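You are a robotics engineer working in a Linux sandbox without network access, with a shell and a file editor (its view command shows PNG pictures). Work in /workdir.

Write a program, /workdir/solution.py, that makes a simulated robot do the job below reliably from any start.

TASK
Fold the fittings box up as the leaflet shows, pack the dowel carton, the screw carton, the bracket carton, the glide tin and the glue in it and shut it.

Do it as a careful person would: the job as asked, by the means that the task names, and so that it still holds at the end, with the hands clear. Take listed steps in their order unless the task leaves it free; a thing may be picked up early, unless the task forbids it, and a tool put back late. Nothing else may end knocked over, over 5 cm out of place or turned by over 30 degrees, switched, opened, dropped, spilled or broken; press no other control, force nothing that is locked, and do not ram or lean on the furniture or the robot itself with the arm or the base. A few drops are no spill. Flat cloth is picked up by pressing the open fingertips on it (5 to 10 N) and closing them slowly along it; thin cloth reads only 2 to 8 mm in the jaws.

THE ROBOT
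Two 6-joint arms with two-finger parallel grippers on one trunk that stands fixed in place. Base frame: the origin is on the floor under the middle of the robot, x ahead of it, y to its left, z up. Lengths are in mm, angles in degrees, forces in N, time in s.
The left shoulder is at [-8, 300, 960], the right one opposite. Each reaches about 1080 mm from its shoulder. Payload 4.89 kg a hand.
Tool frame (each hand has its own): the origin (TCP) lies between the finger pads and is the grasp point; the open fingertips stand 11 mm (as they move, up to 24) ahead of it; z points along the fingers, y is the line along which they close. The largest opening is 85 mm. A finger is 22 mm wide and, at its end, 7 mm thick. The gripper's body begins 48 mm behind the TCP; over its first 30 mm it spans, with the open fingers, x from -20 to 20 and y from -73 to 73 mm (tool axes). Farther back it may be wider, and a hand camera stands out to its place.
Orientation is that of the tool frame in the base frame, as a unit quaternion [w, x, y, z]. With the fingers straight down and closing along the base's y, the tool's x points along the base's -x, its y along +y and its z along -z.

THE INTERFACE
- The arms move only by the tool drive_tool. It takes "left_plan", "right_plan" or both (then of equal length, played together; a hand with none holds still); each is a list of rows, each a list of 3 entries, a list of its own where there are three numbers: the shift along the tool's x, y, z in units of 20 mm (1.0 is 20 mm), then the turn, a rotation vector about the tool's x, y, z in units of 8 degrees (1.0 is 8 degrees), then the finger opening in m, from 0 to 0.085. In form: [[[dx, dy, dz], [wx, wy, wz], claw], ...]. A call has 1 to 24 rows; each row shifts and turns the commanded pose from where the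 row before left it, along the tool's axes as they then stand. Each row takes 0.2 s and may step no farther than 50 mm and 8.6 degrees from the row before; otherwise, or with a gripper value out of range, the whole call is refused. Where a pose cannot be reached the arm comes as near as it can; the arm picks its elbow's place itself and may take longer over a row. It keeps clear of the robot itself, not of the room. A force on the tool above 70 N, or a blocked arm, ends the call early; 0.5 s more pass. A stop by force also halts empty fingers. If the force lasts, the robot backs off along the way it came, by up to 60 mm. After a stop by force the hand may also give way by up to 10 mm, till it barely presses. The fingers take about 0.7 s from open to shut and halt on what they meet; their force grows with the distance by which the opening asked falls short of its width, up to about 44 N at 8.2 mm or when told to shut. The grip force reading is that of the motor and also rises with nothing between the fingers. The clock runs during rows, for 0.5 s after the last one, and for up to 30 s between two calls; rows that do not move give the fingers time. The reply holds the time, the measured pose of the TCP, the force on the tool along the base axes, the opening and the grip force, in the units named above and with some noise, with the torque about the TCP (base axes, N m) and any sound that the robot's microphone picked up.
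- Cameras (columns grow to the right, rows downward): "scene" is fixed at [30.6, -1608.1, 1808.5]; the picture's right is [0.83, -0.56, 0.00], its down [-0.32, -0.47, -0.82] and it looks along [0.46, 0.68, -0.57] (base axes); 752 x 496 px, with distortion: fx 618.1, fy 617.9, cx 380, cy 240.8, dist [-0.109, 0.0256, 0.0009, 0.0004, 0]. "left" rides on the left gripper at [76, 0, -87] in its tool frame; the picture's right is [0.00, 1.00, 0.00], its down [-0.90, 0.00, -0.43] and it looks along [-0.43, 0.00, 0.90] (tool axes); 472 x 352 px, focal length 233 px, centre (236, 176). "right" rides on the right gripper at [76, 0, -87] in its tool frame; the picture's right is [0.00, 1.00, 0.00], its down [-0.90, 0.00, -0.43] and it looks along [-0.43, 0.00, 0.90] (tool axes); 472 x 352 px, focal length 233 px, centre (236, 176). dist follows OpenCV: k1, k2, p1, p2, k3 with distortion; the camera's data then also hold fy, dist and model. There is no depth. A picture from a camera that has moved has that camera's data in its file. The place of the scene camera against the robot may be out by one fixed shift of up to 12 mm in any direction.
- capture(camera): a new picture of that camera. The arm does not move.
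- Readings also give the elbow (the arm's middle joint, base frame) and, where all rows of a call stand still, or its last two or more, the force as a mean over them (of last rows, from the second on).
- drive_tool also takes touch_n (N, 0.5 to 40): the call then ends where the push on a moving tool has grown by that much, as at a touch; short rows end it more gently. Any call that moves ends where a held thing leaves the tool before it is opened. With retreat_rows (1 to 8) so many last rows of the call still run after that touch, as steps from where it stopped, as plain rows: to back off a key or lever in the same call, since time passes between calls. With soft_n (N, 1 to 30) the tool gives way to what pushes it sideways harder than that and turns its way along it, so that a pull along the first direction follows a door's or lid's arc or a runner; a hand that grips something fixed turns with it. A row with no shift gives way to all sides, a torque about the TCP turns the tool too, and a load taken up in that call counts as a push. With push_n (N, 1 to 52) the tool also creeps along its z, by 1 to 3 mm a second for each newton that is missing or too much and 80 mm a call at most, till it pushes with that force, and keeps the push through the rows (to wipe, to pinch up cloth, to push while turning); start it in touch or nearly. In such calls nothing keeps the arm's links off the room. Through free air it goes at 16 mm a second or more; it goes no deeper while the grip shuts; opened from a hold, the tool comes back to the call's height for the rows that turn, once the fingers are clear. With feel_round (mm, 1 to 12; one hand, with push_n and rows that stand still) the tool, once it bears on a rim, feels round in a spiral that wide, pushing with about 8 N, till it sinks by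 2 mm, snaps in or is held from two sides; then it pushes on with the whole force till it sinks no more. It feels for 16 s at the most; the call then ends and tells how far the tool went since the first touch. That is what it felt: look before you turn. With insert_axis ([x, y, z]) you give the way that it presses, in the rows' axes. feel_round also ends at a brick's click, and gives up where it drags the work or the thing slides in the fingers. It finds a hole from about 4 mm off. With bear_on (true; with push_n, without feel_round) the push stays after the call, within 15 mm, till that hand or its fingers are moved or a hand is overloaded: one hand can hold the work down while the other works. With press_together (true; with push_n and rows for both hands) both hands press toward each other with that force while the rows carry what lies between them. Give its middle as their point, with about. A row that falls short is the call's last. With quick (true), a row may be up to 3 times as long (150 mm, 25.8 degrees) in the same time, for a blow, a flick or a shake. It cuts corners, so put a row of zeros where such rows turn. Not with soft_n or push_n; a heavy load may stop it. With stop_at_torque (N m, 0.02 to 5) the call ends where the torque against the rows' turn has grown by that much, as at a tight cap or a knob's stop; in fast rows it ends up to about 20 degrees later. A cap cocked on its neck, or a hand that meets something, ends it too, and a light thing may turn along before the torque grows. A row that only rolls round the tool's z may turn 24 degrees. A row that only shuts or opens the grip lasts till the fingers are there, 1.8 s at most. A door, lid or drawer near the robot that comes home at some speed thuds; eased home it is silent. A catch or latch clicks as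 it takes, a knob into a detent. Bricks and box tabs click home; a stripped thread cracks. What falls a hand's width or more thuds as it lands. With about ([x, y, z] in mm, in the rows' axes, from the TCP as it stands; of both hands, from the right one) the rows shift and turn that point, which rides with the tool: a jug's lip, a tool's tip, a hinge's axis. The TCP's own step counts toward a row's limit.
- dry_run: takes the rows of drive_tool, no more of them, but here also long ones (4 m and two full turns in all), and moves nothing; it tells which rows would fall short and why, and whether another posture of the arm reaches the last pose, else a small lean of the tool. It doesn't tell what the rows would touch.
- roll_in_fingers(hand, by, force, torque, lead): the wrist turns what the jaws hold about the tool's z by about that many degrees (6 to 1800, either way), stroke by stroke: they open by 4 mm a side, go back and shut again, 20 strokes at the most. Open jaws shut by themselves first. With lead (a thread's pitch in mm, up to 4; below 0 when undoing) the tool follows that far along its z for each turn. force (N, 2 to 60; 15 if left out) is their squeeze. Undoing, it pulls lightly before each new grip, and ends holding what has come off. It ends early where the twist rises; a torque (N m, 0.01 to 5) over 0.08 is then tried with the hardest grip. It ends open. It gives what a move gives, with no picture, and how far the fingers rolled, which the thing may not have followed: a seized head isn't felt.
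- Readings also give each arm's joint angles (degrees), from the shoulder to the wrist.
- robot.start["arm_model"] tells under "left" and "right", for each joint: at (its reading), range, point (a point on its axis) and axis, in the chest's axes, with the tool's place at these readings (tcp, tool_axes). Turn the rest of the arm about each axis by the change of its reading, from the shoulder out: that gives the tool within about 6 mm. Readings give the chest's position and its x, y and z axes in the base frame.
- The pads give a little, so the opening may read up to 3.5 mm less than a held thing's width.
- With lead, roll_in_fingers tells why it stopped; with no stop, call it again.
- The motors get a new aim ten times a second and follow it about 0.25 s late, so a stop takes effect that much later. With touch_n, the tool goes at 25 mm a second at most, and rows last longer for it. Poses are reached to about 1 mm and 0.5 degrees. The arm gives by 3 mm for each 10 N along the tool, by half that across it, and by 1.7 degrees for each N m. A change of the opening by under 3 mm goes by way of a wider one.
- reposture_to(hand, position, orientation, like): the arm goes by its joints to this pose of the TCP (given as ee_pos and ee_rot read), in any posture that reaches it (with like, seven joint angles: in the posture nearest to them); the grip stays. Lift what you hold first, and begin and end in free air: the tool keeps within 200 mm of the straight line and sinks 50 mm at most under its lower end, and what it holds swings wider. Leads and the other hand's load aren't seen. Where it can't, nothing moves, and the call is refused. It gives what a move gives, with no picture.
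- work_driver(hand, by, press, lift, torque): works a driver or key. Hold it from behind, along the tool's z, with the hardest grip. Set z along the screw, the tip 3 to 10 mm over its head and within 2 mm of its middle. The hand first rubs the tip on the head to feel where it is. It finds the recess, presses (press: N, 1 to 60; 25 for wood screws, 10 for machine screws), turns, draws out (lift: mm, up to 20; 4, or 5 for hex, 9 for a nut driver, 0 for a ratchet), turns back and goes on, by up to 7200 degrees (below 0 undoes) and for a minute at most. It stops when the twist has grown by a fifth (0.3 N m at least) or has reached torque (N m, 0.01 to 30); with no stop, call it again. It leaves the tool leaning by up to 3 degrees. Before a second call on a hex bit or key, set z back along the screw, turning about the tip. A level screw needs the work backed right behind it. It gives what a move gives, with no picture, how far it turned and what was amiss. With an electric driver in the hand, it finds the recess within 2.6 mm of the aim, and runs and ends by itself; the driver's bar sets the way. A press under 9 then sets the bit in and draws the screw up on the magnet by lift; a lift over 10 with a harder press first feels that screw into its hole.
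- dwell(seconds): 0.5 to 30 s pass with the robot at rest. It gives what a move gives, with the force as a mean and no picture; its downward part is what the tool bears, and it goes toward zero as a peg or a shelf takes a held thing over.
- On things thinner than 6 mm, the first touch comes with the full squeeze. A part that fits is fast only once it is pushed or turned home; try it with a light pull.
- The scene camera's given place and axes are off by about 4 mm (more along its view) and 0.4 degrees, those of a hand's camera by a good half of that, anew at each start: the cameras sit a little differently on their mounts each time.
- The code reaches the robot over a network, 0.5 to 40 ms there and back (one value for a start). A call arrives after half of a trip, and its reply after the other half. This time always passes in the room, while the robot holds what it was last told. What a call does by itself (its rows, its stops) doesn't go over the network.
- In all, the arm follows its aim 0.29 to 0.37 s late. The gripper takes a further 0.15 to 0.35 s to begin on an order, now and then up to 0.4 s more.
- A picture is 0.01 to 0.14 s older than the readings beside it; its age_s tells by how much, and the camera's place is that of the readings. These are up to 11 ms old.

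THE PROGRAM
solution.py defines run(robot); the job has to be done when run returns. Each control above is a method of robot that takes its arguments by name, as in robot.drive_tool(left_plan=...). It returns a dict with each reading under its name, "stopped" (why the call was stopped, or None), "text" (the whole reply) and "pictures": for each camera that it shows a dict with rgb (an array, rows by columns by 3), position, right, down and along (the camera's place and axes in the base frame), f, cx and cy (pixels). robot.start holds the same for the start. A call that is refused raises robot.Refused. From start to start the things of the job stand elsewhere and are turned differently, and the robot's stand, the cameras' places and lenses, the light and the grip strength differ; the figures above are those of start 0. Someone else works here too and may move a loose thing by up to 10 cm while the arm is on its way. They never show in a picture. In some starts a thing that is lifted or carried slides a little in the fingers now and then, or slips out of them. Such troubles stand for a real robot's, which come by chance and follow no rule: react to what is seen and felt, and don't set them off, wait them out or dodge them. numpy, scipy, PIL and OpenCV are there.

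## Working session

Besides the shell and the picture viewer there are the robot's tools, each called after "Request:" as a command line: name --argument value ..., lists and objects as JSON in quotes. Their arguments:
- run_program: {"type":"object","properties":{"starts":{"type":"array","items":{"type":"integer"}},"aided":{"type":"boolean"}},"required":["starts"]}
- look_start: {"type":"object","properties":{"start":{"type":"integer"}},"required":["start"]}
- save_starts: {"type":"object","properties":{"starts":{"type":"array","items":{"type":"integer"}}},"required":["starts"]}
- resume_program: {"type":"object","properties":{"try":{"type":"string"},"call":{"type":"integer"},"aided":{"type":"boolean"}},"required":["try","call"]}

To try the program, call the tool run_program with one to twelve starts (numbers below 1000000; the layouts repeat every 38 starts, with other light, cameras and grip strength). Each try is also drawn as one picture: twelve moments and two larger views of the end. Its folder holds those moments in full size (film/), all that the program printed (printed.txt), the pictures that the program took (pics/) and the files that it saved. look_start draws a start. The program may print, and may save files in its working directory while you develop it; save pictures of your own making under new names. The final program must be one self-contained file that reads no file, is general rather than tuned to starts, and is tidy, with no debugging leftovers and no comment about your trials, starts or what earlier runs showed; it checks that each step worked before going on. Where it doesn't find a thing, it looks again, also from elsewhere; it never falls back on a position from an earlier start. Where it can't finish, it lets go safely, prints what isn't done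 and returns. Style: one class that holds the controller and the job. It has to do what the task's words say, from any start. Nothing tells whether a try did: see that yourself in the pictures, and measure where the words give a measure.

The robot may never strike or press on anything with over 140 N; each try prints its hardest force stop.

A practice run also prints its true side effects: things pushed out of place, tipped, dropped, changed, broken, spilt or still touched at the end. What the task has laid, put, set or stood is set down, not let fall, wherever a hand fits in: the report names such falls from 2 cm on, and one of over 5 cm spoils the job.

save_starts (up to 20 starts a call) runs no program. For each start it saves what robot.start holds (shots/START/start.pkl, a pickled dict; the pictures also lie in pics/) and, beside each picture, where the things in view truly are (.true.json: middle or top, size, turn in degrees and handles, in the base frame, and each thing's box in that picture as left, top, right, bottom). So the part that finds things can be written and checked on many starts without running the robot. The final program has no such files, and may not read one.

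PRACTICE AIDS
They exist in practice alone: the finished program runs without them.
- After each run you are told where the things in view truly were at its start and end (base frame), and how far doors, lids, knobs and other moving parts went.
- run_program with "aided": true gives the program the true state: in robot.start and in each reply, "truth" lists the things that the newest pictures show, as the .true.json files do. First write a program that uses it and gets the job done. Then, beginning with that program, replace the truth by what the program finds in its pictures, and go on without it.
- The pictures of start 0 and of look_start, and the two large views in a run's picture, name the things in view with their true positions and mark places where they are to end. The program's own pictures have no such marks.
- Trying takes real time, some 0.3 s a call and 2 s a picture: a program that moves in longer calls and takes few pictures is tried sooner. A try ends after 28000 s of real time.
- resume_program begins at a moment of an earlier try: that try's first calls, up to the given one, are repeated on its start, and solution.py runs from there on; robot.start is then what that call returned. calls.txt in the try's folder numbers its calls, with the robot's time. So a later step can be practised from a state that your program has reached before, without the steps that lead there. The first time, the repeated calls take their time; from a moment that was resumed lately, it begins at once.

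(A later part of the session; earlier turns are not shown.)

```bash
cd /workdir; cat src/p0_head.py src/p1_motion.py
```

```text
"""Fold the fittings box, pack the five fittings into it and shut it.

Lengths are in mm and angles in degrees. Box axes: the origin lies on the table under the
middle of the floor panel, X runs along the hinge of the lid, Y toward the lid, Z up.
"""
import re

import cv2
import numpy as np
from scipy.optimize import least_squares
from scipy.spatial.transform import Rotation

HANDS = ('left', 'right')
EX, EY, UP = np.eye(3)
TABLE = 740.0
CARD = 3.0
ARM_FOOT = {'left': np.array([60.0, 420.0]), 'right': np.array([60.0, -420.0])}
FINGERS_DOWN = np.diag([-1.0, 1.0, -1.0])

# Colours as (log red/green, log blue/green), measured from the colour of the blue table top.
COLOURS = {'table': (0.0, 0.0), 'card': (0.38, -0.45), 'white': (0.21, -0.2),
           'blue': (-0.2, 0.24), 'green': (-0.2, -0.45), 'red': (1.1, -0.27),
           'orange': (0.95, -0.8), 'yellow': (0.42, -1.4)}

# Colour, size and place in the box (long side along X).
ITEMS = {'bracket carton': ('red', (50, 44, 28), (58, 39)),
         'dowel carton': ('green', (66, 44, 26), (47, -29)),
         'glide tin': ('yellow', (43, 43, 22), (2, 39)),
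         'screw carton': ('blue', (58, 40, 24), (-56, 39)),
         'glue': ('orange', (55, 34, 20), (-42, -29))}
NOZZLE = 25

# The angles of the front wall, the wall top and the inner wall on the way to being locked.
FRONT_STATES = {'flat': (0, 10, 3), 'raised': (42, 17, 6), 'rolled': (51, 57, 49), 'locked': (90, 81, 98)}

# The map of the table: its corner, the side of a cell and the number of cells along x and y.
MAP_CORNER, CELL, MAP_SHAPE = np.array([400.0, -1400.0]), 5.0, (170, 350)
MAP_CELLS = np.dstack([*(MAP_CORNER[:, None, None] + np.indices(MAP_SHAPE) * CELL),
                       np.full(MAP_SHAPE, TABLE)])

# How the flat blank slides: its centre of friction and the radius over which that is spread.
BLANK_MIDDLE, BLANK_SPREAD = 70j, 165.0
BLANK_RIM = np.array([s * x + 1j * y for s in (1, -1) for x, y in (
    (96, -198), (139, -147), (150, -126), (151, -60), (151, 0), (151, 60), (150, 126), (139, 147),
    (139, 194), (139, 243), (139, 292), (80, 357), (27, 357))])


def mirrored(half):
    return half + [(-x, y) for x, y in half[::-1]]


def box_panels():
    """For each panel: its parent, a point on its crease, the crease's axis, its outline."""
    panels = {
        'floor': (None, (0, 0), (1, 0), mirrored([(101.5, -91.5), (101.5, 91.5)])),
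        'front wall': ('floor', (0, -91.5), (-1, 0), mirrored([(101.5, -141.5), (101.5, -91.5)])),
        'wall top': ('front wall', (0, -141.5), (-1, 0), mirrored([(98.5, -148.3), (98.5, -141.5)])),
        'inner wall': ('wall top', (0, -148.3), (-1, 0), mirrored([(96, -196.5), (98.5, -148.3)])),
        'back wall': ('floor', (0, 91.5), (1, 0), mirrored([(101.5, 91.5), (101.5, 141.5)])),
        'lid': ('back wall', (0, 141.5), (1, 0), mirrored([(97.5, 141.5), (97.5, 314.5)])),
        'flap': ('lid', (0, 314.5), (1, 0), mirrored([(92, 314.5), (80, 356.5)]))}
    ear = [(103.8, 88.2), (149, 88.2), (149, 126), (139, 146.7), (103.8, 146.7)]
    wing = [(97.2, 148.5), (109, 152.5), (123, 165), (139, 193.5), (139, 292), (97.2, 307)]
    for s in (1, -1):
        panels['side', s] = ('floor', (101.5 * s, 0), (0, -s), [
            (101.5 * s, -88.2), (151.4 * s, -88.2), (151.4 * s, 88.2), (101.5 * s, 88.2)])
        panels['front ear', s] = (('side', s), (0, -88.2), (-1, 0), [(s * x, -y) for x, y in ear])
        panels['back ear', s] = (('side', s), (0, 88.2), (1, 0), [(s * x, y) for x, y in ear])
        panels['wing', s] = ('lid', (97.2 * s, 0), (0, -s), [(s * x, y) for x, y in wing])
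        panels['tab', s] = ('inner wall', (0, -196.5), (-1, 0), [
            (38 * s, -196.5), (73 * s, -196.5), (72 * s, -199.7), (39 * s, -199.7)])
    return panels


PANELS = box_panels()


def sin(angle):
    return np.sin(np.radians(angle))


def cos(angle):
    return np.cos(np.radians(angle))


def wrap(angle, period=360):
    return (angle + period / 2) % period - period / 2


def unit(v):
    return np.asarray(v, float) / np.linalg.norm(v)


def bearing(v):
    return np.degrees(np.arctan2(v[1], v[0]))


def level(angle):
    return np.array([cos(angle), sin(angle), 0.0])


def spin(vector):
    """The matrix of a rotation vector in degrees."""
    return cv2.Rodrigues(np.radians(np.asarray(vector, float)))[0]


def frame(z, y):
    """Tool axes with this z, and with y as near to the given one as it can be."""
    z = unit(z)
    y = unit(np.asarray(y, float) - z * (z @ y))
    return np.column_stack([np.cross(y, z), y, z])


def lean(toward, angle, x):
    """Tool axes that point down and by an angle toward a side, with x near the given one."""
    z = np.asarray(toward, float) * sin(angle) - UP * cos(angle)
    return frame(z, np.cross(z, x))


def split_turn(axes):
    """Tool axes as a lean (a level rotation vector) and a heading, in one vector."""
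    side = np.cross(-UP, axes[:, 2])
    size = np.linalg.norm(side)
    swing = side / max(size, 1e-12) * np.degrees(np.arctan2(size, -axes[2, 2]))
    return np.array([swing[0], swing[1], bearing(-spin(-swing) @ axes[:, 0])])


def join_turn(turn):
    return spin([turn[0], turn[1], 0]) @ spin(UP * turn[2]) @ FINGERS_DOWN


def other_hand(hand):
    return HANDS[hand == 'left']


def tip_length(opening):
    """How far the fingertips stand ahead of the TCP."""
    return np.sqrt(57.5 ** 2 - (opening / 2 - 5.7) ** 2) - 33


def spare_reach(hand, position, pointing):
    """How much farther out the arm could hold a tool that points this way."""
    out = position[:2] - ARM_FOOT[hand]
    return (913 + 250 * pointing[:2] @ unit(out) - 130 * (1 + pointing[2])
            - (position[2] - TABLE) ** 2 / 1830 - np.linalg.norm(out))


def within_reach(hand, position, axes):
    """A position in free air, drawn toward the arm if it is too far off."""
    if position[2] < TABLE + 90:
        return position
    inward = unit(np.r_[ARM_FOOT[hand] - position[:2], 0])
    return position + inward * max(0, 6 - spare_reach(hand, position, axes[:, 2]))


def pitched(heading, pitch):
    """Tool axes with the camera behind, seen along a heading, and the fingers leaning ahead."""
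    return lean(level(heading), pitch, -level(heading))


def placed(points, pose):
    """Points of a thing at pose (x, y, yaw) on the table, in the base frame."""
    return np.asarray(points, float) @ spin(UP * pose[2]).T + [pose[0], pose[1], TABLE]


def panel_frames(angles):
    """The turn and shift of every panel from where it lies in the flat blank."""
    frames = {None: (np.eye(3), np.zeros(3))}
    for name, (parent, point, axis, _) in PANELS.items():
        turn, shift = frames[parent]
        own, point = spin(np.r_[axis, 0] * angles.get(name, 0)), np.r_[point, CARD / 2]
        frames[name] = turn @ own, shift + turn @ (point - own @ point)
    return frames


def on_lid(point, wall, lid):
    turn, shift = panel_frames({'back wall': wall, 'lid': lid})['lid']
    return turn @ point + shift


def prism(outline, height):
    return np.array([(x, y, z) for z in (0, height) for x, y in outline], float)


def along_outline(outline, spacing):
    """Points along the edges of an outline, and the direction of the edge at each."""
    points, ways = [], []
    for a, b in zip(np.array(outline, float), np.roll(outline, -1, 0)):
        count = int(round(np.linalg.norm(b - a) / spacing))
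        points += [a + (b - a) * (k + 0.5) / count for k in range(count)]
        ways += [unit(b - a)] * count
    return np.array(points), np.array(ways)


def sample(image, pixels):
    """Values of an image between its pixels; zero outside it."""
    pixels = np.asarray(pixels, np.float32)
    grid = pixels.reshape(len(pixels), -1, 2)
    return cv2.remap(image, grid, None, cv2.INTER_LINEAR).reshape(pixels.shape[:-1])


def paint(image, pixels):
    """Fill the convex hull of some points."""
    points = np.clip(pixels * 16, -3e5, 3e5).round().astype(np.int32)
    cv2.fillConvexPoly(image, cv2.convexHull(points), 1, shift=4)


def distance_from(cells):
    return CELL * np.minimum(cv2.distanceTransform((~cells).astype(np.uint8), cv2.DIST_L2, 5), 200)


def project(view, points):
    seen = (np.asarray(points, float) - view['eye']) @ view['axes']
    return seen[..., :2] / np.maximum(seen[..., 2:], 5) * view['f'] + view['centre']


def backproject(view, pixels, height):
    """The points at a height over the table that pixels show."""
    rays = (pixels - view['centre']) / view['f'] @ view['axes'].T[:2] + view['axes'][:, 2]
    return view['eye'] + rays * (TABLE + height - view['eye'][2]) / np.minimum(rays[..., 2:], -1e-3)


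def longest_run(flags):
    """The first and last index of the longest unbroken row of true flags."""
    steps = np.flatnonzero(np.diff(np.r_[0, flags, 0])).reshape(-1, 2)
    return max(steps, key=np.ptp, default=np.array([0, 1])) - (0, 1)


def climb(score, start, steps, rounds=4):
    """A local maximum of score, found with steps that are halved in each round."""
    best, top, steps = np.array(start, float), score(start), np.diag(np.array(steps, float))
    for _ in range(rounds):
        gained = True
        while gained:
            gained = False
            for step in np.vstack([steps, -steps]):
                value = score(best + step)
                if value > top:
                    best, top, gained = best + step, value, True
        steps /= 2
    return best, top


def edge_pushes():
    """Ways to push the flat blank with two fingertips, as complex numbers in box axes.

    Each has the point between the fingers, the way into the edge, the opening, the centre
    about which the blank then turns, and the turn in radians for each millimetre.
    """
    edges = [(356.5j, -1j, 85, (-48, -24, 0, 24, 48), (-14, -7, 0, 7, 14)),
             (52 + 356.5j, -1j, 40, (0,), (-14, -7))]
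    for s in (1, -1):
        edges += [(151.4 * s, -s, 85, (-56, 0, 56), (-14, 0, 14)),
                  (139 * s + 243j, -s, 64, (0,), (-14, 0, 14))]
    pushes = []
    for middle, inward, opening, offsets, slants in edges:
        for offset in offsets:
            for slant in slants:
                force = inward * np.exp(1j * np.radians(slant))
                arm = middle + 1j * inward * offset - BLANK_MIDDLE
                rate = (np.conj(arm) * force).imag / BLANK_SPREAD ** 2 + 1e-7
                pushes.append((middle + 0.55j * inward * offset, inward, opening,
                               BLANK_MIDDLE + 1j * force / rate, rate))
    return pushes


def pushed(pose, centre, turn):
    """The pose of the blank after it has turned about a centre given in its own axes."""
    shift = np.exp(1j * np.radians(pose[..., 2])) * centre * (1 - np.exp(1j * turn))
    return pose + np.stack(np.broadcast_arrays(shift.real, shift.imag, np.degrees(turn)), -1)


def flat_points(pose, points):
    """Where complex points of the blank lie, for any number of poses."""
    points = pose[..., :1] + 1j * pose[..., 1:2] + np.exp(1j * np.radians(pose[..., 2:])) * points
    return np.stack([points.real, points.imag], -1)


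class Trouble(Exception):
    """A step did not work."""


class Slipped(Trouble):
    """A carried item has left the fingers."""


class BoxPacker:
    """The controller of both arms, what the cameras tell, and the job."""

    def __init__(self, robot):
        self.robot = robot
        self.reading = dict(robot.start)
        self.aim = {hand: self.pose(hand) for hand in HANDS}
        self.claw = {hand: min(85.0, self.width(hand)) for hand in HANDS}
        self.table_colour = None
        self.mount_error = np.zeros(6)
        self.box = None
        self.angles = {}
        self.items = {}
        self.holding = None
        self.clicks = 0
        self.edge = self.leaflet_gap = self.table_gap = None

    # ---------------------------------------------------------------- readings and axes

    def pose(self, hand):
        w, x, y, z = self.reading[hand + '_ee_rot']
        return (np.array(self.reading[hand + '_ee_pos'], float),
                Rotation.from_quat([x, y, z, w]).as_matrix())

    def width(self, hand):
        return self.reading[hand + '_grip_width']

    def force(self, hand):
        return np.array(self.reading[hand + '_wrist_force'])

    def box_axes(self):
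        return spin(UP * self.box[2])

    def in_box(self, point):
        return (point - np.r_[self.box[:2], TABLE]) @ self.box_axes()

    def fingertip(self, hand):
        """The point between the fingertips, in box axes."""
        position, axes = self.pose(hand)
        return self.in_box(position + axes[:, 2] * tip_length(self.width(hand)))

    def at(self, point, axes, opening=0):
        """The target that puts the fingertips at a point; point and tool axes in box axes."""
        axes = self.box_axes() @ axes
        return placed(point, self.box) - axes[:, 2] * tip_length(opening), axes, opening

    # ---------------------------------------------------------------- moving

    def fill_in(self, ways, step, turn):
        """Cut the hands' ways into rows of poses. The wrist never rolls through its back."""
        traces = {hand: [] for hand in ways}
        last = {hand: (*self.aim[hand], self.claw[hand]) for hand in ways}
        for targets in zip(*ways.values()):
            legs, count = {}, 1
            for hand, target in zip(ways, targets):
                target = [old if new is None else new for new, old in zip((*target, None, None, None), last[hand])]
                begin, end = (np.r_[pose[0], split_turn(pose[1])] for pose in (last[hand], target))
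                count = max(count, np.linalg.norm(end[:3] - begin[:3]) / step,
                            np.linalg.norm(end[3:] - begin[3:]) / turn)
                legs[hand], last[hand] = (begin, end), target
            for hand, (begin, end) in legs.items():
                for row in np.linspace(begin, end, int(np.ceil(count - 1e-6)) + 1)[1:]:
                    axes = join_turn(row[3:])
                    traces[hand].append((row[:3], axes, last[hand][2]))
        return traces

    def drive(self, ways, step=44, turn=8, **options):
        """Lead hands through targets (position, axes, opening). True if a touch ended it."""
        while any(ways.values()):
            traces, plans = self.fill_in(ways, step, turn), {}
            for hand, trace in traces.items():
                plans[hand + '_plan'] = []
                for position, axes, opening in trace[:24]:
                    old_position, old_axes = self.aim[hand]
                    twist = np.degrees(Rotation.from_matrix(old_axes.T @ axes).as_rotvec())
                    plans[hand + '_plan'].append([((position - old_position) @ old_axes / 20).tolist(),
                                                  (twist / 8).tolist(), float(opening) / 1000])
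                    self.aim[hand], self.claw[hand] = (position, axes), opening
            self.reading = self.robot.drive_tool(**plans, **options)
            self.clicks += self.reading['text'].count('click')
            stopped, done = self.reading['stopped'] or '', 24
            short = 'out of reach' in self.reading['text']
            if stopped or short:
                self.aim.update({hand: self.pose(hand) for hand in ways})
            if 'held thing left' in stopped:
                self.check_hold()
                done = int(re.search(r'row (\d+)', stopped).group(1)) - 1
            elif 'as much as was asked' in stopped:
                return True
            elif stopped or short:
                raise Trouble(stopped.split(';')[0] or 'a pose was out of reach')
            ways = {hand: trace[done:] for hand, trace in traces.items()}
        return False

    def check_hold(self):
        """Make sure that a carried item is still between the fingers."""
        if self.holding is not None:
            self.wait(1)
            if abs(self.width('right') - self.holding) > 6:
                self.holding = None
                raise Slipped('it slipped out of the fingers')

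    def move(self, hand, way, **options):
        return self.drive({hand: way}, **options)

    def shift(self, hand, by, **options):
        return self.move(hand, [(self.aim[hand][0] + by,)], **options)

    def grip(self, hand, opening):
        self.move(hand, [(None, None, opening)] * 3)

    def trace(self, hand, points, axes, opening=0, **options):
        """Lead the fingertips through points, in box axes."""
        return self.move(hand, [self.at(point, axes, opening) for point in points], **options)

    def go(self, hand, way):
        """Move through free air and reckon on from where the hand has truly come to rest."""
        self.move(hand, way + [()] * 3)
        self.aim[hand] = self.pose(hand)

    def settle(self, hand, target):
        """Go to a target and take out the arm's small error there."""
        self.go(hand, [target])
        if np.linalg.norm(self.aim[hand][0] - target[0]) > 0.7:
            self.go(hand, [target])

    def travel(self, hand, target, height=135):
        """Rise to a height over the table, go across, round the other hand, and come down."""
        start, goal = (np.r_[p[:2], max(p[2], TABLE + height)] for p in (self.aim[hand][0], target[0]))
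        way = [(start,), (goal, *target[1:]), (), target]
        other = self.aim[other_hand(hand)][0][:2]
        gaps = np.linalg.norm(np.linspace(start, goal, 20)[:, :2] - other, axis=1)
        if gaps.min() < min(170, gaps[0] - 10, gaps[-1] - 10):
            way.insert(1, (np.r_[other + (0, 175 * np.sign(ARM_FOOT[hand][1])), goal[2]],))
        self.go(hand, [(within_reach(hand, position, axes), axes, opening)
                       for position, axes, opening in self.fill_in({hand: way}, 42, 8)[hand]])

    def rest(self, hand, height=135):
        """Take a hand out of the other one's way."""
        position = (570, 230, 1030) if hand == 'left' else (620, -620, 1030)
        self.travel(hand, (np.array(position, float), FINGERS_DOWN), height)

    def wait(self, seconds):
        self.reading = self.robot.dwell(seconds=seconds)

    def hold_down(self, hand, x, y, slant, force, aside=0):
        """Pin the card to the table with shut fingers that lean away from their own arm."""
        toward = level((90 if hand == 'left' else -90) - aside)
        axes = lean(toward, slant, -toward)
        self.travel(hand, self.at((x, y, 60), axes))
        self.settle(hand, self.at((x, y, 9 + 11 * sin(slant)), axes))
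        if not self.shift(hand, -12 * UP, touch_n=3):
            raise Trouble('the card was not under the fingers')
        self.bear_down(hand, force)

    def bear_down(self, hand, force):
        """Keep pressing straight down, with no sideways push left that would drag the card."""
        options = dict(push_n=force, bear_on=True, insert_axis=(-UP @ self.aim[hand][1]).tolist())
        self.move(hand, [()] * 5, **options)
        sideways = self.force(hand) * (1, 1, 0)
        if np.linalg.norm(sideways) > 4:
            self.move(hand, [(self.aim[hand][0] + sideways / 3.2,)] * 4, **options)

    def lift_off(self, hand):
        self.shift(hand, 110 * UP)
        self.aim[hand] = self.pose(hand)

    def withdraw(self, hand):
        """Let go of the card, wherever the hand has stopped, and rise."""
        self.aim[hand] = self.pose(hand)
        if self.width(hand) > 1:
            self.grip(hand, min(85, self.width(hand) + 14))
        self.lift_off(hand)

    def skim(self, hand, target, spare=0):
        """Bring fingertips from a target 5 mm over the table down to brush it, or its level."""
        self.settle(hand, target)
        touched = self.shift(hand, -6.5 * UP, touch_n=2)
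        sunk = target[0][2] - self.pose(hand)[0][2]
        if touched and sunk < 2.7:
            raise Trouble('the fingers came down on the card instead of beside it')
        self.shift(hand, UP * (spare + (-0.7 if touched and sunk < 5.6 else sunk - 4.9)))
```

```bash
cd /workdir; cat src/p5_fold.py
```

```text
    # ---------------------------------------------------------------- folding

    def meet_edge(self, hand, outward, force):
        """Press the fingers on an edge. Gives where they met it and how much farther they aim."""
        inward = -self.box_axes() @ outward
        met = self.shift(hand, 14 * inward, touch_n=6)
        point, extra = self.fingertip(hand), 0.0
        for _ in range(4):
            push = -self.force(hand) @ inward
            if not met or push > force - 3:
                break
            step = min(3.5, (force - push) / 3.6)
            self.shift(hand, step * inward)
            extra += step
        return point, extra

    def raise_panel(self, name, first, second, depth, axes, bend, dwell):
        """Lift a flat panel by its edge, get beneath it and bend it past where it is to stay.

        First and second are two points on its crease, one for each of the two strokes.
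        """
        hand, half = 'right', 11
        axis = PANELS[name][2]
        out, first, second = np.array([-axis[1], axis[0], 0.0]), np.r_[first, 0.0], np.r_[second, 0.0]
        low = 7.5 * abs(axes[2, 1]) + half * abs(axes[2, 0])
        beside = out * (depth + half + 6)
        self.travel(hand, self.at(first + beside + 40 * UP, axes), 125)
        for spare in (0, 1.5, 0.7):
            self.skim(hand, self.at(first + beside + (5 + low) * UP, axes), spare)
            point, extra = self.meet_edge(hand, out, 13)
            radius, floor = (point - first) @ out - half - extra, point[2]
            if self.angles.get(name, 0) > 20:
                break
            self.trace(hand, [first + out * (half + radius * cos(a)) + UP * (floor + radius * sin(a))
                              for a in range(4, 33, 4)], axes, step=6)
            lifted = self.force(hand) @ self.box_axes() @ out > 4
            self.trace(hand, [first + beside + 14 * UP], axes, step=15)
            if lifted:
                break
        self.trace(hand, [second + beside + (floor + 2) * UP], axes, step=15)
        point, extra = self.meet_edge(hand, out, 9)
        second += out * np.clip((point - second) @ out - half - depth * cos(7), -2.5, 2.5)
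        sweep = []
        for a in np.r_[14:bend:8, bend]:
            if a <= 90:
                reach = depth * cos(a) + 1.5 * sin(a) - extra * (1 - a / 90)
                height = max(point[2], min(point[2] + depth * (sin(a) - sin(7)),
                                           floor + depth * sin(a) - 5 - 4 * a / 90))
            else:
                reach = (depth - 9) * cos(a) + 1.5 * sin(a)
                height = floor + 1.5 + (depth - 9) * sin(a) - 1.5 * cos(a)
            sweep.append(second + out * (reach + half) + UP * height)
        self.trace(hand, sweep + sweep[-1:] * 2, axes, step=9)
        self.wait(dwell)
        bent = np.linalg.norm(self.force(hand)) > 1.8
        self.trace(hand, sweep[:4:-1][2::2] + [second + out * (depth + 5) + 100 * UP], axes, step=15)
        if not bent:
            raise Trouble('the panel got away from the fingers')

    def outward_lean(self, hand, x, y):
        """Upright tool axes, in box axes, or leaning outward if the point is far off."""
        out = placed((x, y, 0), self.box)[:2] - ARM_FOOT[hand]
        return lean(unit(np.r_[out, 0]) @ self.box_axes(),
                    np.clip((np.linalg.norm(out) - 885) / 4.2, 0, 24), EX)

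    def bend_ear(self, hand, name, axes, side, start, bend, dwell=0):
        """Swing an ear inward with the side of the shut fingers."""
        s, end = name[1], EY if name[0] == 'back ear' else -EY
        up_side, inward = np.array([s * cos(side), 0, sin(side)]), np.array([-s * sin(side), 0, cos(side)])
        root, sweep = np.array([101.5 * s, 0, 1.5]) + 88.2 * end + 26 * up_side, []
        for a in np.r_[start:bend:12, bend]:
            along = end * cos(a) + inward * sin(a)
            behind = unit((end * sin(a) - inward * cos(a)) * (1, 1, 0))
            point = root + 38 * along + behind * (1.5 + np.abs(behind @ axes[:, :2]) @ (11, 7.5))
            sweep.append(np.r_[point[:2], 8 + 11 * np.hypot(*axes[:2, 2]) + max(3, 38 * along[2])])
        self.travel(hand, self.at(np.r_[sweep[0][:2], 62], axes), 105)
        if self.trace(hand, sweep[:1], axes, touch_n=5) and self.fingertip(hand)[2] > sweep[0][2] + 8:
            raise Trouble('the fingers came down on the ear instead of beside it')
        self.trace(hand, sweep + sweep[-1:] * (2 + 5 * dwell), axes, step=10)
        back = sweep[::-1][1:7]
        self.trace(hand, back + [np.r_[back[-1][:2], 85]], axes, step=15)

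    def fold_panels(self, what, rests, holder, hold, work, look):
        """Fold panels while the other hand holds the box, till each is seen to stay up."""
        todo, before = list(rests), {name: self.angles.setdefault(name, 0) for name in rests}
        for _ in range(3):
            self.make_way(*(('right', 330) if holder == 'left' else ('left', -340)))
            self.hold_down(holder, *hold)
            for name in todo:
                try:
                    work(name)
                    self.angles[name] = rests[name]
                except Trouble:
                    self.withdraw(other_hand(holder))
            self.lift_off(holder)
            views = look()
            self.angles.update({name: self.measure_angle(views, name, 2 * before[name]) for name in todo})
            todo = [name for name in rests if self.angles[name] < rests[name] - 22]
            if not todo:
                self.angles.update(rests)
                return
        raise Trouble(f'the {what} would not stay up')

    def make_way(self, hand, y):
        """Wait above the table beyond an end of the box."""
        self.travel(hand, (placed((20, y, 170), self.box), FINGERS_DOWN, 0))

    def look_at_tray(self, y=0):
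        self.make_way('left', y - 350)
        return self.inspect(0, y, 300)

    def fold_sides(self):
        def work(name):
            x = 101.5 * name[1]
            self.raise_panel(name, (x, -20), (x, 25), 50, self.outward_lean('right', 1.7 * x, 0), 158, 8)

        self.angles.update({(ear, s): -20 for ear in ('front ear', 'back ear') for s in (1, -1)})
        self.fold_panels('sides', {('side', -1): 90, ('side', 1): 90}, 'left', (0, -55, 12, 45), work,
                         self.look_at_tray)

    def fold_back_ears(self):
        self.fold_panels('back ears', {('back ear', 1): 74, ('back ear', -1): 74}, 'left', (0, -55, 12, 25),
                         lambda name: self.bend_ear('right', name, lean(EY, 0, EX), 88, -50, 150),
                         self.look_at_tray)

    def fold_front_ears(self):
        def work(name):
            self.bend_ear('left', name, self.outward_lean('left', 140 * name[1], -110), 88, -50, 150)

        self.angles.update({('side', s): 86 for s in (1, -1)})
        self.fold_panels('front ears', {('front ear', -1): 75, ('front ear', 1): 75}, 'right',
                         (0, 35, 22, 25), work, self.look_at_tray)

    def at_hem(self, y, z, slant=0, opening=0):
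        """The left hand's target with the tip of its outer finger at a point before the box."""
        return self.at((0, y + opening / 2 * cos(slant), z + opening / 2 * sin(slant)),
                       lean(EY, slant, EX), opening)

    def raise_front_wall(self):
        """Lift the inner wall's edge, grip it and swing the front wall up. False if not gripped."""
        hand, hem = 'left', self.at_hem

        def swung(angle, opening=0):
            bent, held = 65 + 0.36 * angle, 38 - angle / 16
            point = (0, -91.5 - 50 * cos(angle) - held * cos(bent), 1.5 + 47.5 * sin(angle) + held * sin(bent))
            return self.at(point, lean(EY, 90 - bent, EX), opening)

        self.travel(hand, hem(-204, 40, 7, 60), 110)
        for _ in range(3):
            self.skim(hand, hem(-204, 5, 7, 60))
            self.shift(hand, 14 * self.box_axes()[:, 1], touch_n=7)
            _, edge, floor = self.fingertip(hand) - (0, 30 * cos(7), 30 * sin(7))
            radius = -149 - edge
            self.shift(hand, 4 * self.box_axes()[:, 1])
            self.move(hand, [hem(-145 - radius * cos(a), floor + radius * sin(a), 7, 60)
                             for a in range(0, 57, 4)], step=5)
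            lifted = self.force(hand) @ self.box_axes()[:, 1] < -4
            self.move(hand, [hem(-204, 28, 7, 60), hem(-204, 3 if lifted else 8, 7, 60)], step=10)
            if lifted:
                break
        self.move(hand, [hem(-145 - 51 * cos(a) - 1.5 * sin(a), max(3, 51 * sin(a) - 14), 7, 60)
                         for a in range(16, 66, 6)], step=6)
        self.move(hand, [hem(-163, 35, 15, 40), hem(-162, 35, 25, 20)] + [swung(0)] * 4)
        if not 1.2 < self.width(hand) < 6:
            self.move(hand, [swung(0, 40)] * 3 + [hem(-215, 45, 7, 60)])
            return False
        self.move(hand, [swung(angle) for angle in range(0, 92, 7)])
        self.move(hand, [swung(91, 30)] * 3 + [self.at((0, -125, z), lean(EY, 0, EX), 30) for z in (90, 115)])
        return True

    def roll_inner_wall(self, again):
        """Push the front wall upright and bring the open fingers astride it and the inner wall."""
        hand, hem = 'left', self.at_hem
        if again:
            self.travel(hand, hem(-185, 38, 35, 50), 135)
            way = [(-96, 38, 35, 50), (-95, 41, 18, 46), (-94, 42, 0, 42)]
        else:
            self.travel(hand, hem(-195, 62, 30), 135)
            self.move(hand, [hem(-140, 64, 30), hem(-100, 66, 20), hem(-85, 66, 5), hem(-80, 62), hem(-80, 56)],
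                      step=8, turn=4)
            # The narrow wall top takes its crease only when it is pressed on directly.
            self.move(hand, [()] * 20, push_n=38)
            self.aim[hand] = self.pose(hand)
            way = [(-79, 59), (-58, 62), (-58, 59), (-68, 59, 0, 10), (-78, 59, 0, 20), (-88, 59, 0, 30),
                   *[(-100, 59, 0, 42)] * 3, (-98, 48, 0, 42)]
        self.move(hand, [hem(*point) for point in way], step=8, turn=4)

    def squeeze_front_wall(self):
        """Push the inner wall down and squeeze its tabs into the floor. True if it lies close."""
        def squeeze(*points):
            for y, z, opening in points:
                self.move(hand, [self.at_hem(y, z, 0, opening)] * 3, step=8)
                if self.force(hand)[2] > 30:
                    raise Trouble('the inner wall is blocked')

        hand, self.clicks = 'left', 0
        squeeze((-94, 40, 40), (-94, 30, 38), (-94, 22, 34), (-94, 12, 33))
        for _ in range(3):
            squeeze((-94, 4.5, 32), (-94, 4.5, 25), (-93, 5, 17), (-91, 6.5, 9), (-88, 8, 0))
            if self.width(hand) > 11.5:
                squeeze((-88, 12, 0))
            if self.width(hand) < 11.5:
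                break
        close = 6 < self.width(hand) < 11.5
        if close and self.clicks < 2:
            squeeze((-95, 10, 14), (-95, 26, 14), (-90.5, 26, 5))
            if self.clicks < 2:
                self.move(hand, [()] * 6, push_n=48)
                self.aim[hand] = self.pose(hand)
        self.move(hand, [self.at_hem(-103, 20, 0, 30)] * 3 + [self.at_hem(-103, 100, 0, 30)])
        return close

    def fold_front(self):
        def shape(state):
            return {**self.angles, **dict(zip(('front wall', 'wall top', 'inner wall'), FRONT_STATES[state]))}

        state = 'flat'
        for _ in range(5):
            self.hold_down('right', 0, 35, 22, 40)
            try:
                if state == 'flat' and self.raise_front_wall():
                    state = 'raised'
                if state != 'flat':
                    self.roll_inner_wall(again=state != 'raised')
                    state = 'rolled'
                    state = 'locked' if self.squeeze_front_wall() else 'rolled'
            except Trouble:
                self.withdraw('left')
            self.lift_off('right')
            self.angles, felt = shape(state), state
            views = self.look_at_tray()
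            state = max(FRONT_STATES, key=lambda state: self.overlap(views, self.box, shape(state)))
            if felt == state == 'locked':
                self.angles.update({(part, s): 89.5 for part in ('side', 'front ear') for s in (1, -1)})
                return
        raise Trouble('the front wall would not lock')

    def slide_tray(self, pose):
        """Take the box by its front wall and slide it to a pose."""
        upright = lean(EY, 0, EX)
        self.travel('left', self.at((0, -88, 62), upright, 30), 125)
        self.move('left', [self.at((0, -88, 22), upright, 30)], touch_n=8)
        self.grip('left', 0)
        gripped = 6 < self.width('left') < 12
        if gripped:
            self.box = np.array(pose, float)
            self.move('left', [self.at((0, -88, 22), upright)], step=10, turn=5)
        self.grip('left', 30)
        self.shift('left', 90 * UP)
        return gripped

    def place_tray(self, pose, look):
        for _ in range(3):
            self.slide_tray(pose)
            look()
            if np.linalg.norm((self.box - pose)[:2]) < 12 and abs(wrap(self.box[2] - pose[2])) < 4:
                return
        raise Trouble('the box could not be slid to where it is needed')

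    def crease_lid(self):
        """Bend the flap well past upright and the wings less far, so that they stay springy."""
        def look():
            return self.look_at_tray(140) + self.inspect(-170, 200, 260)

        def work(name):
            if name == 'flap':
                self.raise_panel(name, (-20, 314.5), (20, 314.5), 42, lean(EY, 0, EY), 170, 8)
            else:
                x = 97.2 * name[1]
                self.raise_panel(name, (x, 240), (x, 270), 42, lean(EY, 0, EX), 113, 0.5)

        self.make_way('right', 330)
        self.place_tray((self.work_pose()[0], -70, 180), lambda: self.look_at_tray(140))
        self.fold_panels('flap and wings', {'flap': 101, ('wing', -1): 57, ('wing', 1): 57}, 'left',
                         (0, 200, 22, 45), work, look)

    def raise_back_wall(self):
        """Take the lid by a wing, crease it and the back wall, and leave both leaning back."""
        def swung(wall, lid, opening=0, out=0, up=0):
            return self.at(on_lid((97.2 + out, 235, 15 + up), wall, lid), lean(EY, wall + lid - 48, -EY), opening)

        self.travel('right', swung(0, 0, 50, 8, 70), 140)
        self.move('right', [swung(0, 0, 50, 8), swung(0, 0, 30)] + [swung(0, 0)] * 4)
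        if not 1.2 < self.width('right') < 6:
            self.move('right', [swung(0, 0, 50, 8)] * 3 + [swung(0, 0, 50, 8, 70)])
            return False
        self.move('right', [swung(0, lid) for lid in range(0, 61, 5)]
                  + [swung(wall, 60 - 0.62 * wall) for wall in range(0, 91, 6)])
        self.wait(4)
        self.move('right', [swung(wall, 40 - 0.4 * wall) for wall in (80, 70, 60, 50, 45)])
        self.move('right', [swung(45, 22, 44, 8)] * 3 + [swung(45, 22, 44, 8, 60)])
        self.trace('right', [(60, 150, 300)], lean(EY, 0, -EY), 44)
        return True

    def fold_back(self):
        for attempt in range(3):
            self.hold_down('left', -38, -30, 24, 30, 30)
            for s in (1, -1) * (attempt == 0):
                self.bend_ear('right', ('back ear', s), lean(-EY, 12, EX), 89, 50, 160, 2)
                self.angles['back ear', s] = 88
            try:
                raised = self.raise_back_wall()
            except Trouble:
                self.withdraw('right')
                raised = self.fingertip('right')[1] < 150
            self.lift_off('left')
            if raised:
                self.angles.update({'back wall': 39, 'lid': 24})
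            self.make_way('left', -340)
            views = self.inspect(0, 40, 320, slack=6)
            if raised and self.measure_angle(views, 'back wall') > 20:
                return
        raise Trouble('the back wall could not be raised')

    def turn_tray(self):
        """Turn the box so that its lid is toward the robot and out of the items' way."""
        def look():
            self.rest('left', 260)
            self.inspect(-20, -10, 300, 90, 6)
            self.rest('right', 300)

        self.rest('right', 300)
        self.place_tray((max(725, self.edge + 110), -70, 90), look)

    # ---------------------------------------------------------------- shutting

    def behind_lid(self, wall, lid, x, up=135, gap=0):
        """The right hand's target with one finger behind the lid and one round a wing at x."""
        slope = max(140, wall + lid)
        along, inner = np.array([0, cos(slope), sin(slope)]), np.array([0, -sin(slope), cos(slope)])
        pointing, opening = inner * cos(20) + EX * sin(20), 85
        finger = on_lid((x + opening * cos(20), 141.5 + up, gap), wall, lid)
        return self.at(finger + (inner * sin(20) - EX * cos(20)) * opening / 2,
                       frame(pointing, np.cross(pointing, -along)), opening)

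    def beside_wing(self, wall, lid, x):
        """The left hand's target with its shut fingers against the other wing at x."""
        slope = max(135, wall + lid)
        along, inner = np.array([0, cos(slope), sin(slope)]), np.array([0, -sin(slope), cos(slope)])
        pointing = inner * cos(25) - EX * sin(25)
        return self.at(on_lid((x + 7.5 * cos(25), 271.5, 30), wall, lid), frame(pointing, np.cross(pointing, -along)))

    def tuck_wings(self):
        """Raise the lid, pinch its wings in and lead them down between the sides."""
        right, left = self.behind_lid, self.beside_wing
        wall, lid = self.angles['back wall'], self.angles['lid']
        behind = right(wall - 2, lid - 4, -130, 155, -22)
        self.travel('right', (placed((-220, 150, 230), self.box), *behind[1:]), 230)
        self.move('right', [(placed((-200, 255, 215), self.box),), behind])
        self.travel('left', left(88, 25, 190))
        self.move('right', [right(a, max(23, lid), -130, np.interp(a, (45, 80), (155, 138)))
                            for a in np.linspace(wall, 80, 8)], step=20)
        lid = max(26, lid)
        pinch = [(86, lid, x) for x in (160, 135, 125, 115, 105, 97, 97)]
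        lower = [(87, angle, 97) for angle in np.linspace(lid + 4, 70, 9)]
        for stroke in (pinch, lower, [(87, 70, 110), (87, 70, 130)]):
            limit = 110 if stroke[0][1] == 70 else 130
            self.drive({'left': [left(*point) for point in stroke],
                        'right': [right(a, b, -min(x, limit)) for a, b, x in stroke]})
        self.move('right', [right(87, 70, -110, gap=-gap) for gap in (5, 10, 20, 40)])
        self.trace('left', [(215, -35, 120)], self.box_axes().T @ self.aim['left'][1])
        self.rest('left', 200)

    def press_lid(self):
        """Press the lid home with one finger. True if it went down level with the walls."""
        axes = lean(-EY, 10, EY)
        self.travel('right', self.at((0, -21, 125), axes), 190)
        blocked = self.trace('right', [(0, y, z) for y, z in (
            (-23, 104), (-25, 98), (-28, 88), (-32, 70), (-35, 58), (-36, 50))], axes, touch_n=12)
        down = self.fingertip('right')[2] < 55
        if down and not blocked:
            self.wait(5)
        self.shift('right', 90 * UP)
        return down

    def shut(self):
        ajar = {'back wall': 85, 'lid': 70, ('wing', 1): 87, ('wing', -1): 87}
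        for _ in range(3):
            self.inspect(-20, -10, 300, 90, 6)
            self.tuck_wings()
            self.angles.update(ajar)
            views = self.inspect(-20, 0, 280, 90)
            if all(self.measure_angle(views, name) > ajar[name] - 18 for name in ajar):
                break
            self.angles.update({'back wall': 45, 'lid': 35, ('wing', 1): 57, ('wing', -1): 57})
        else:
            raise Trouble('the wings would not go into the box')
        for _ in range(3):
            down = self.press_lid()
            self.angles.update({'back wall': 90, 'lid': 90, 'flap': 95} if down else ajar)
            views = self.inspect(-130, -20, 150, 90)
            if down and self.measure_angle(views, 'lid') > 84:
                return
        raise Trouble('the lid would not stay shut')

    # ---------------------------------------------------------------- the job

    def let_go(self):
        """Set down what is held, open the fingers and take both hands away."""
        for hand in ('right', 'left', 'right'):
            try:
                self.aim[hand] = self.pose(hand)
                if hand == 'right' and self.holding is not None:
                    self.holding = None
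                    self.shift(hand, UP * (TABLE + 15 - self.aim[hand][0][2]), touch_n=3)
                if self.width(hand) > 1:
                    self.grip(hand, min(85, self.width(hand) + 14))
                self.rest(hand, 280)
            except (Trouble, self.robot.Refused) as trouble:
                print(f'The {hand} hand could not be taken away: {trouble}.')

    def steps(self):
        return [('find the box and the fittings', self.survey),
                ('put the fittings aside', self.clear_table),
                ('bring the blank before both hands', self.bring_blank),
                ('measure the blank', self.calibrate),
                ('raise the sides', self.fold_sides),
                ('turn the back ears in', self.fold_back_ears),
                ('turn the front ears in', self.fold_front_ears),
                ('raise and lock the front wall', self.fold_front),
                ('crease the flap and the wings', self.crease_lid),
                ('raise the back wall', self.fold_back),
                ('turn the box', self.turn_tray),
                ('pack the fittings', self.pack),
                ('shut the box', self.shut)]

    def run(self):
        steps = self.steps()
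        try:
            while steps:
                steps[0][1]()
                steps.pop(0)
            print('The box is folded, packed and shut.')
        except (Trouble, self.robot.Refused) as trouble:
            print(f'Stopped: {trouble}.')
            print('Not done: ' + '; '.join(label for label, _ in steps) + '.')
        self.let_go()


def run(robot):
    BoxPacker(robot).run()
```

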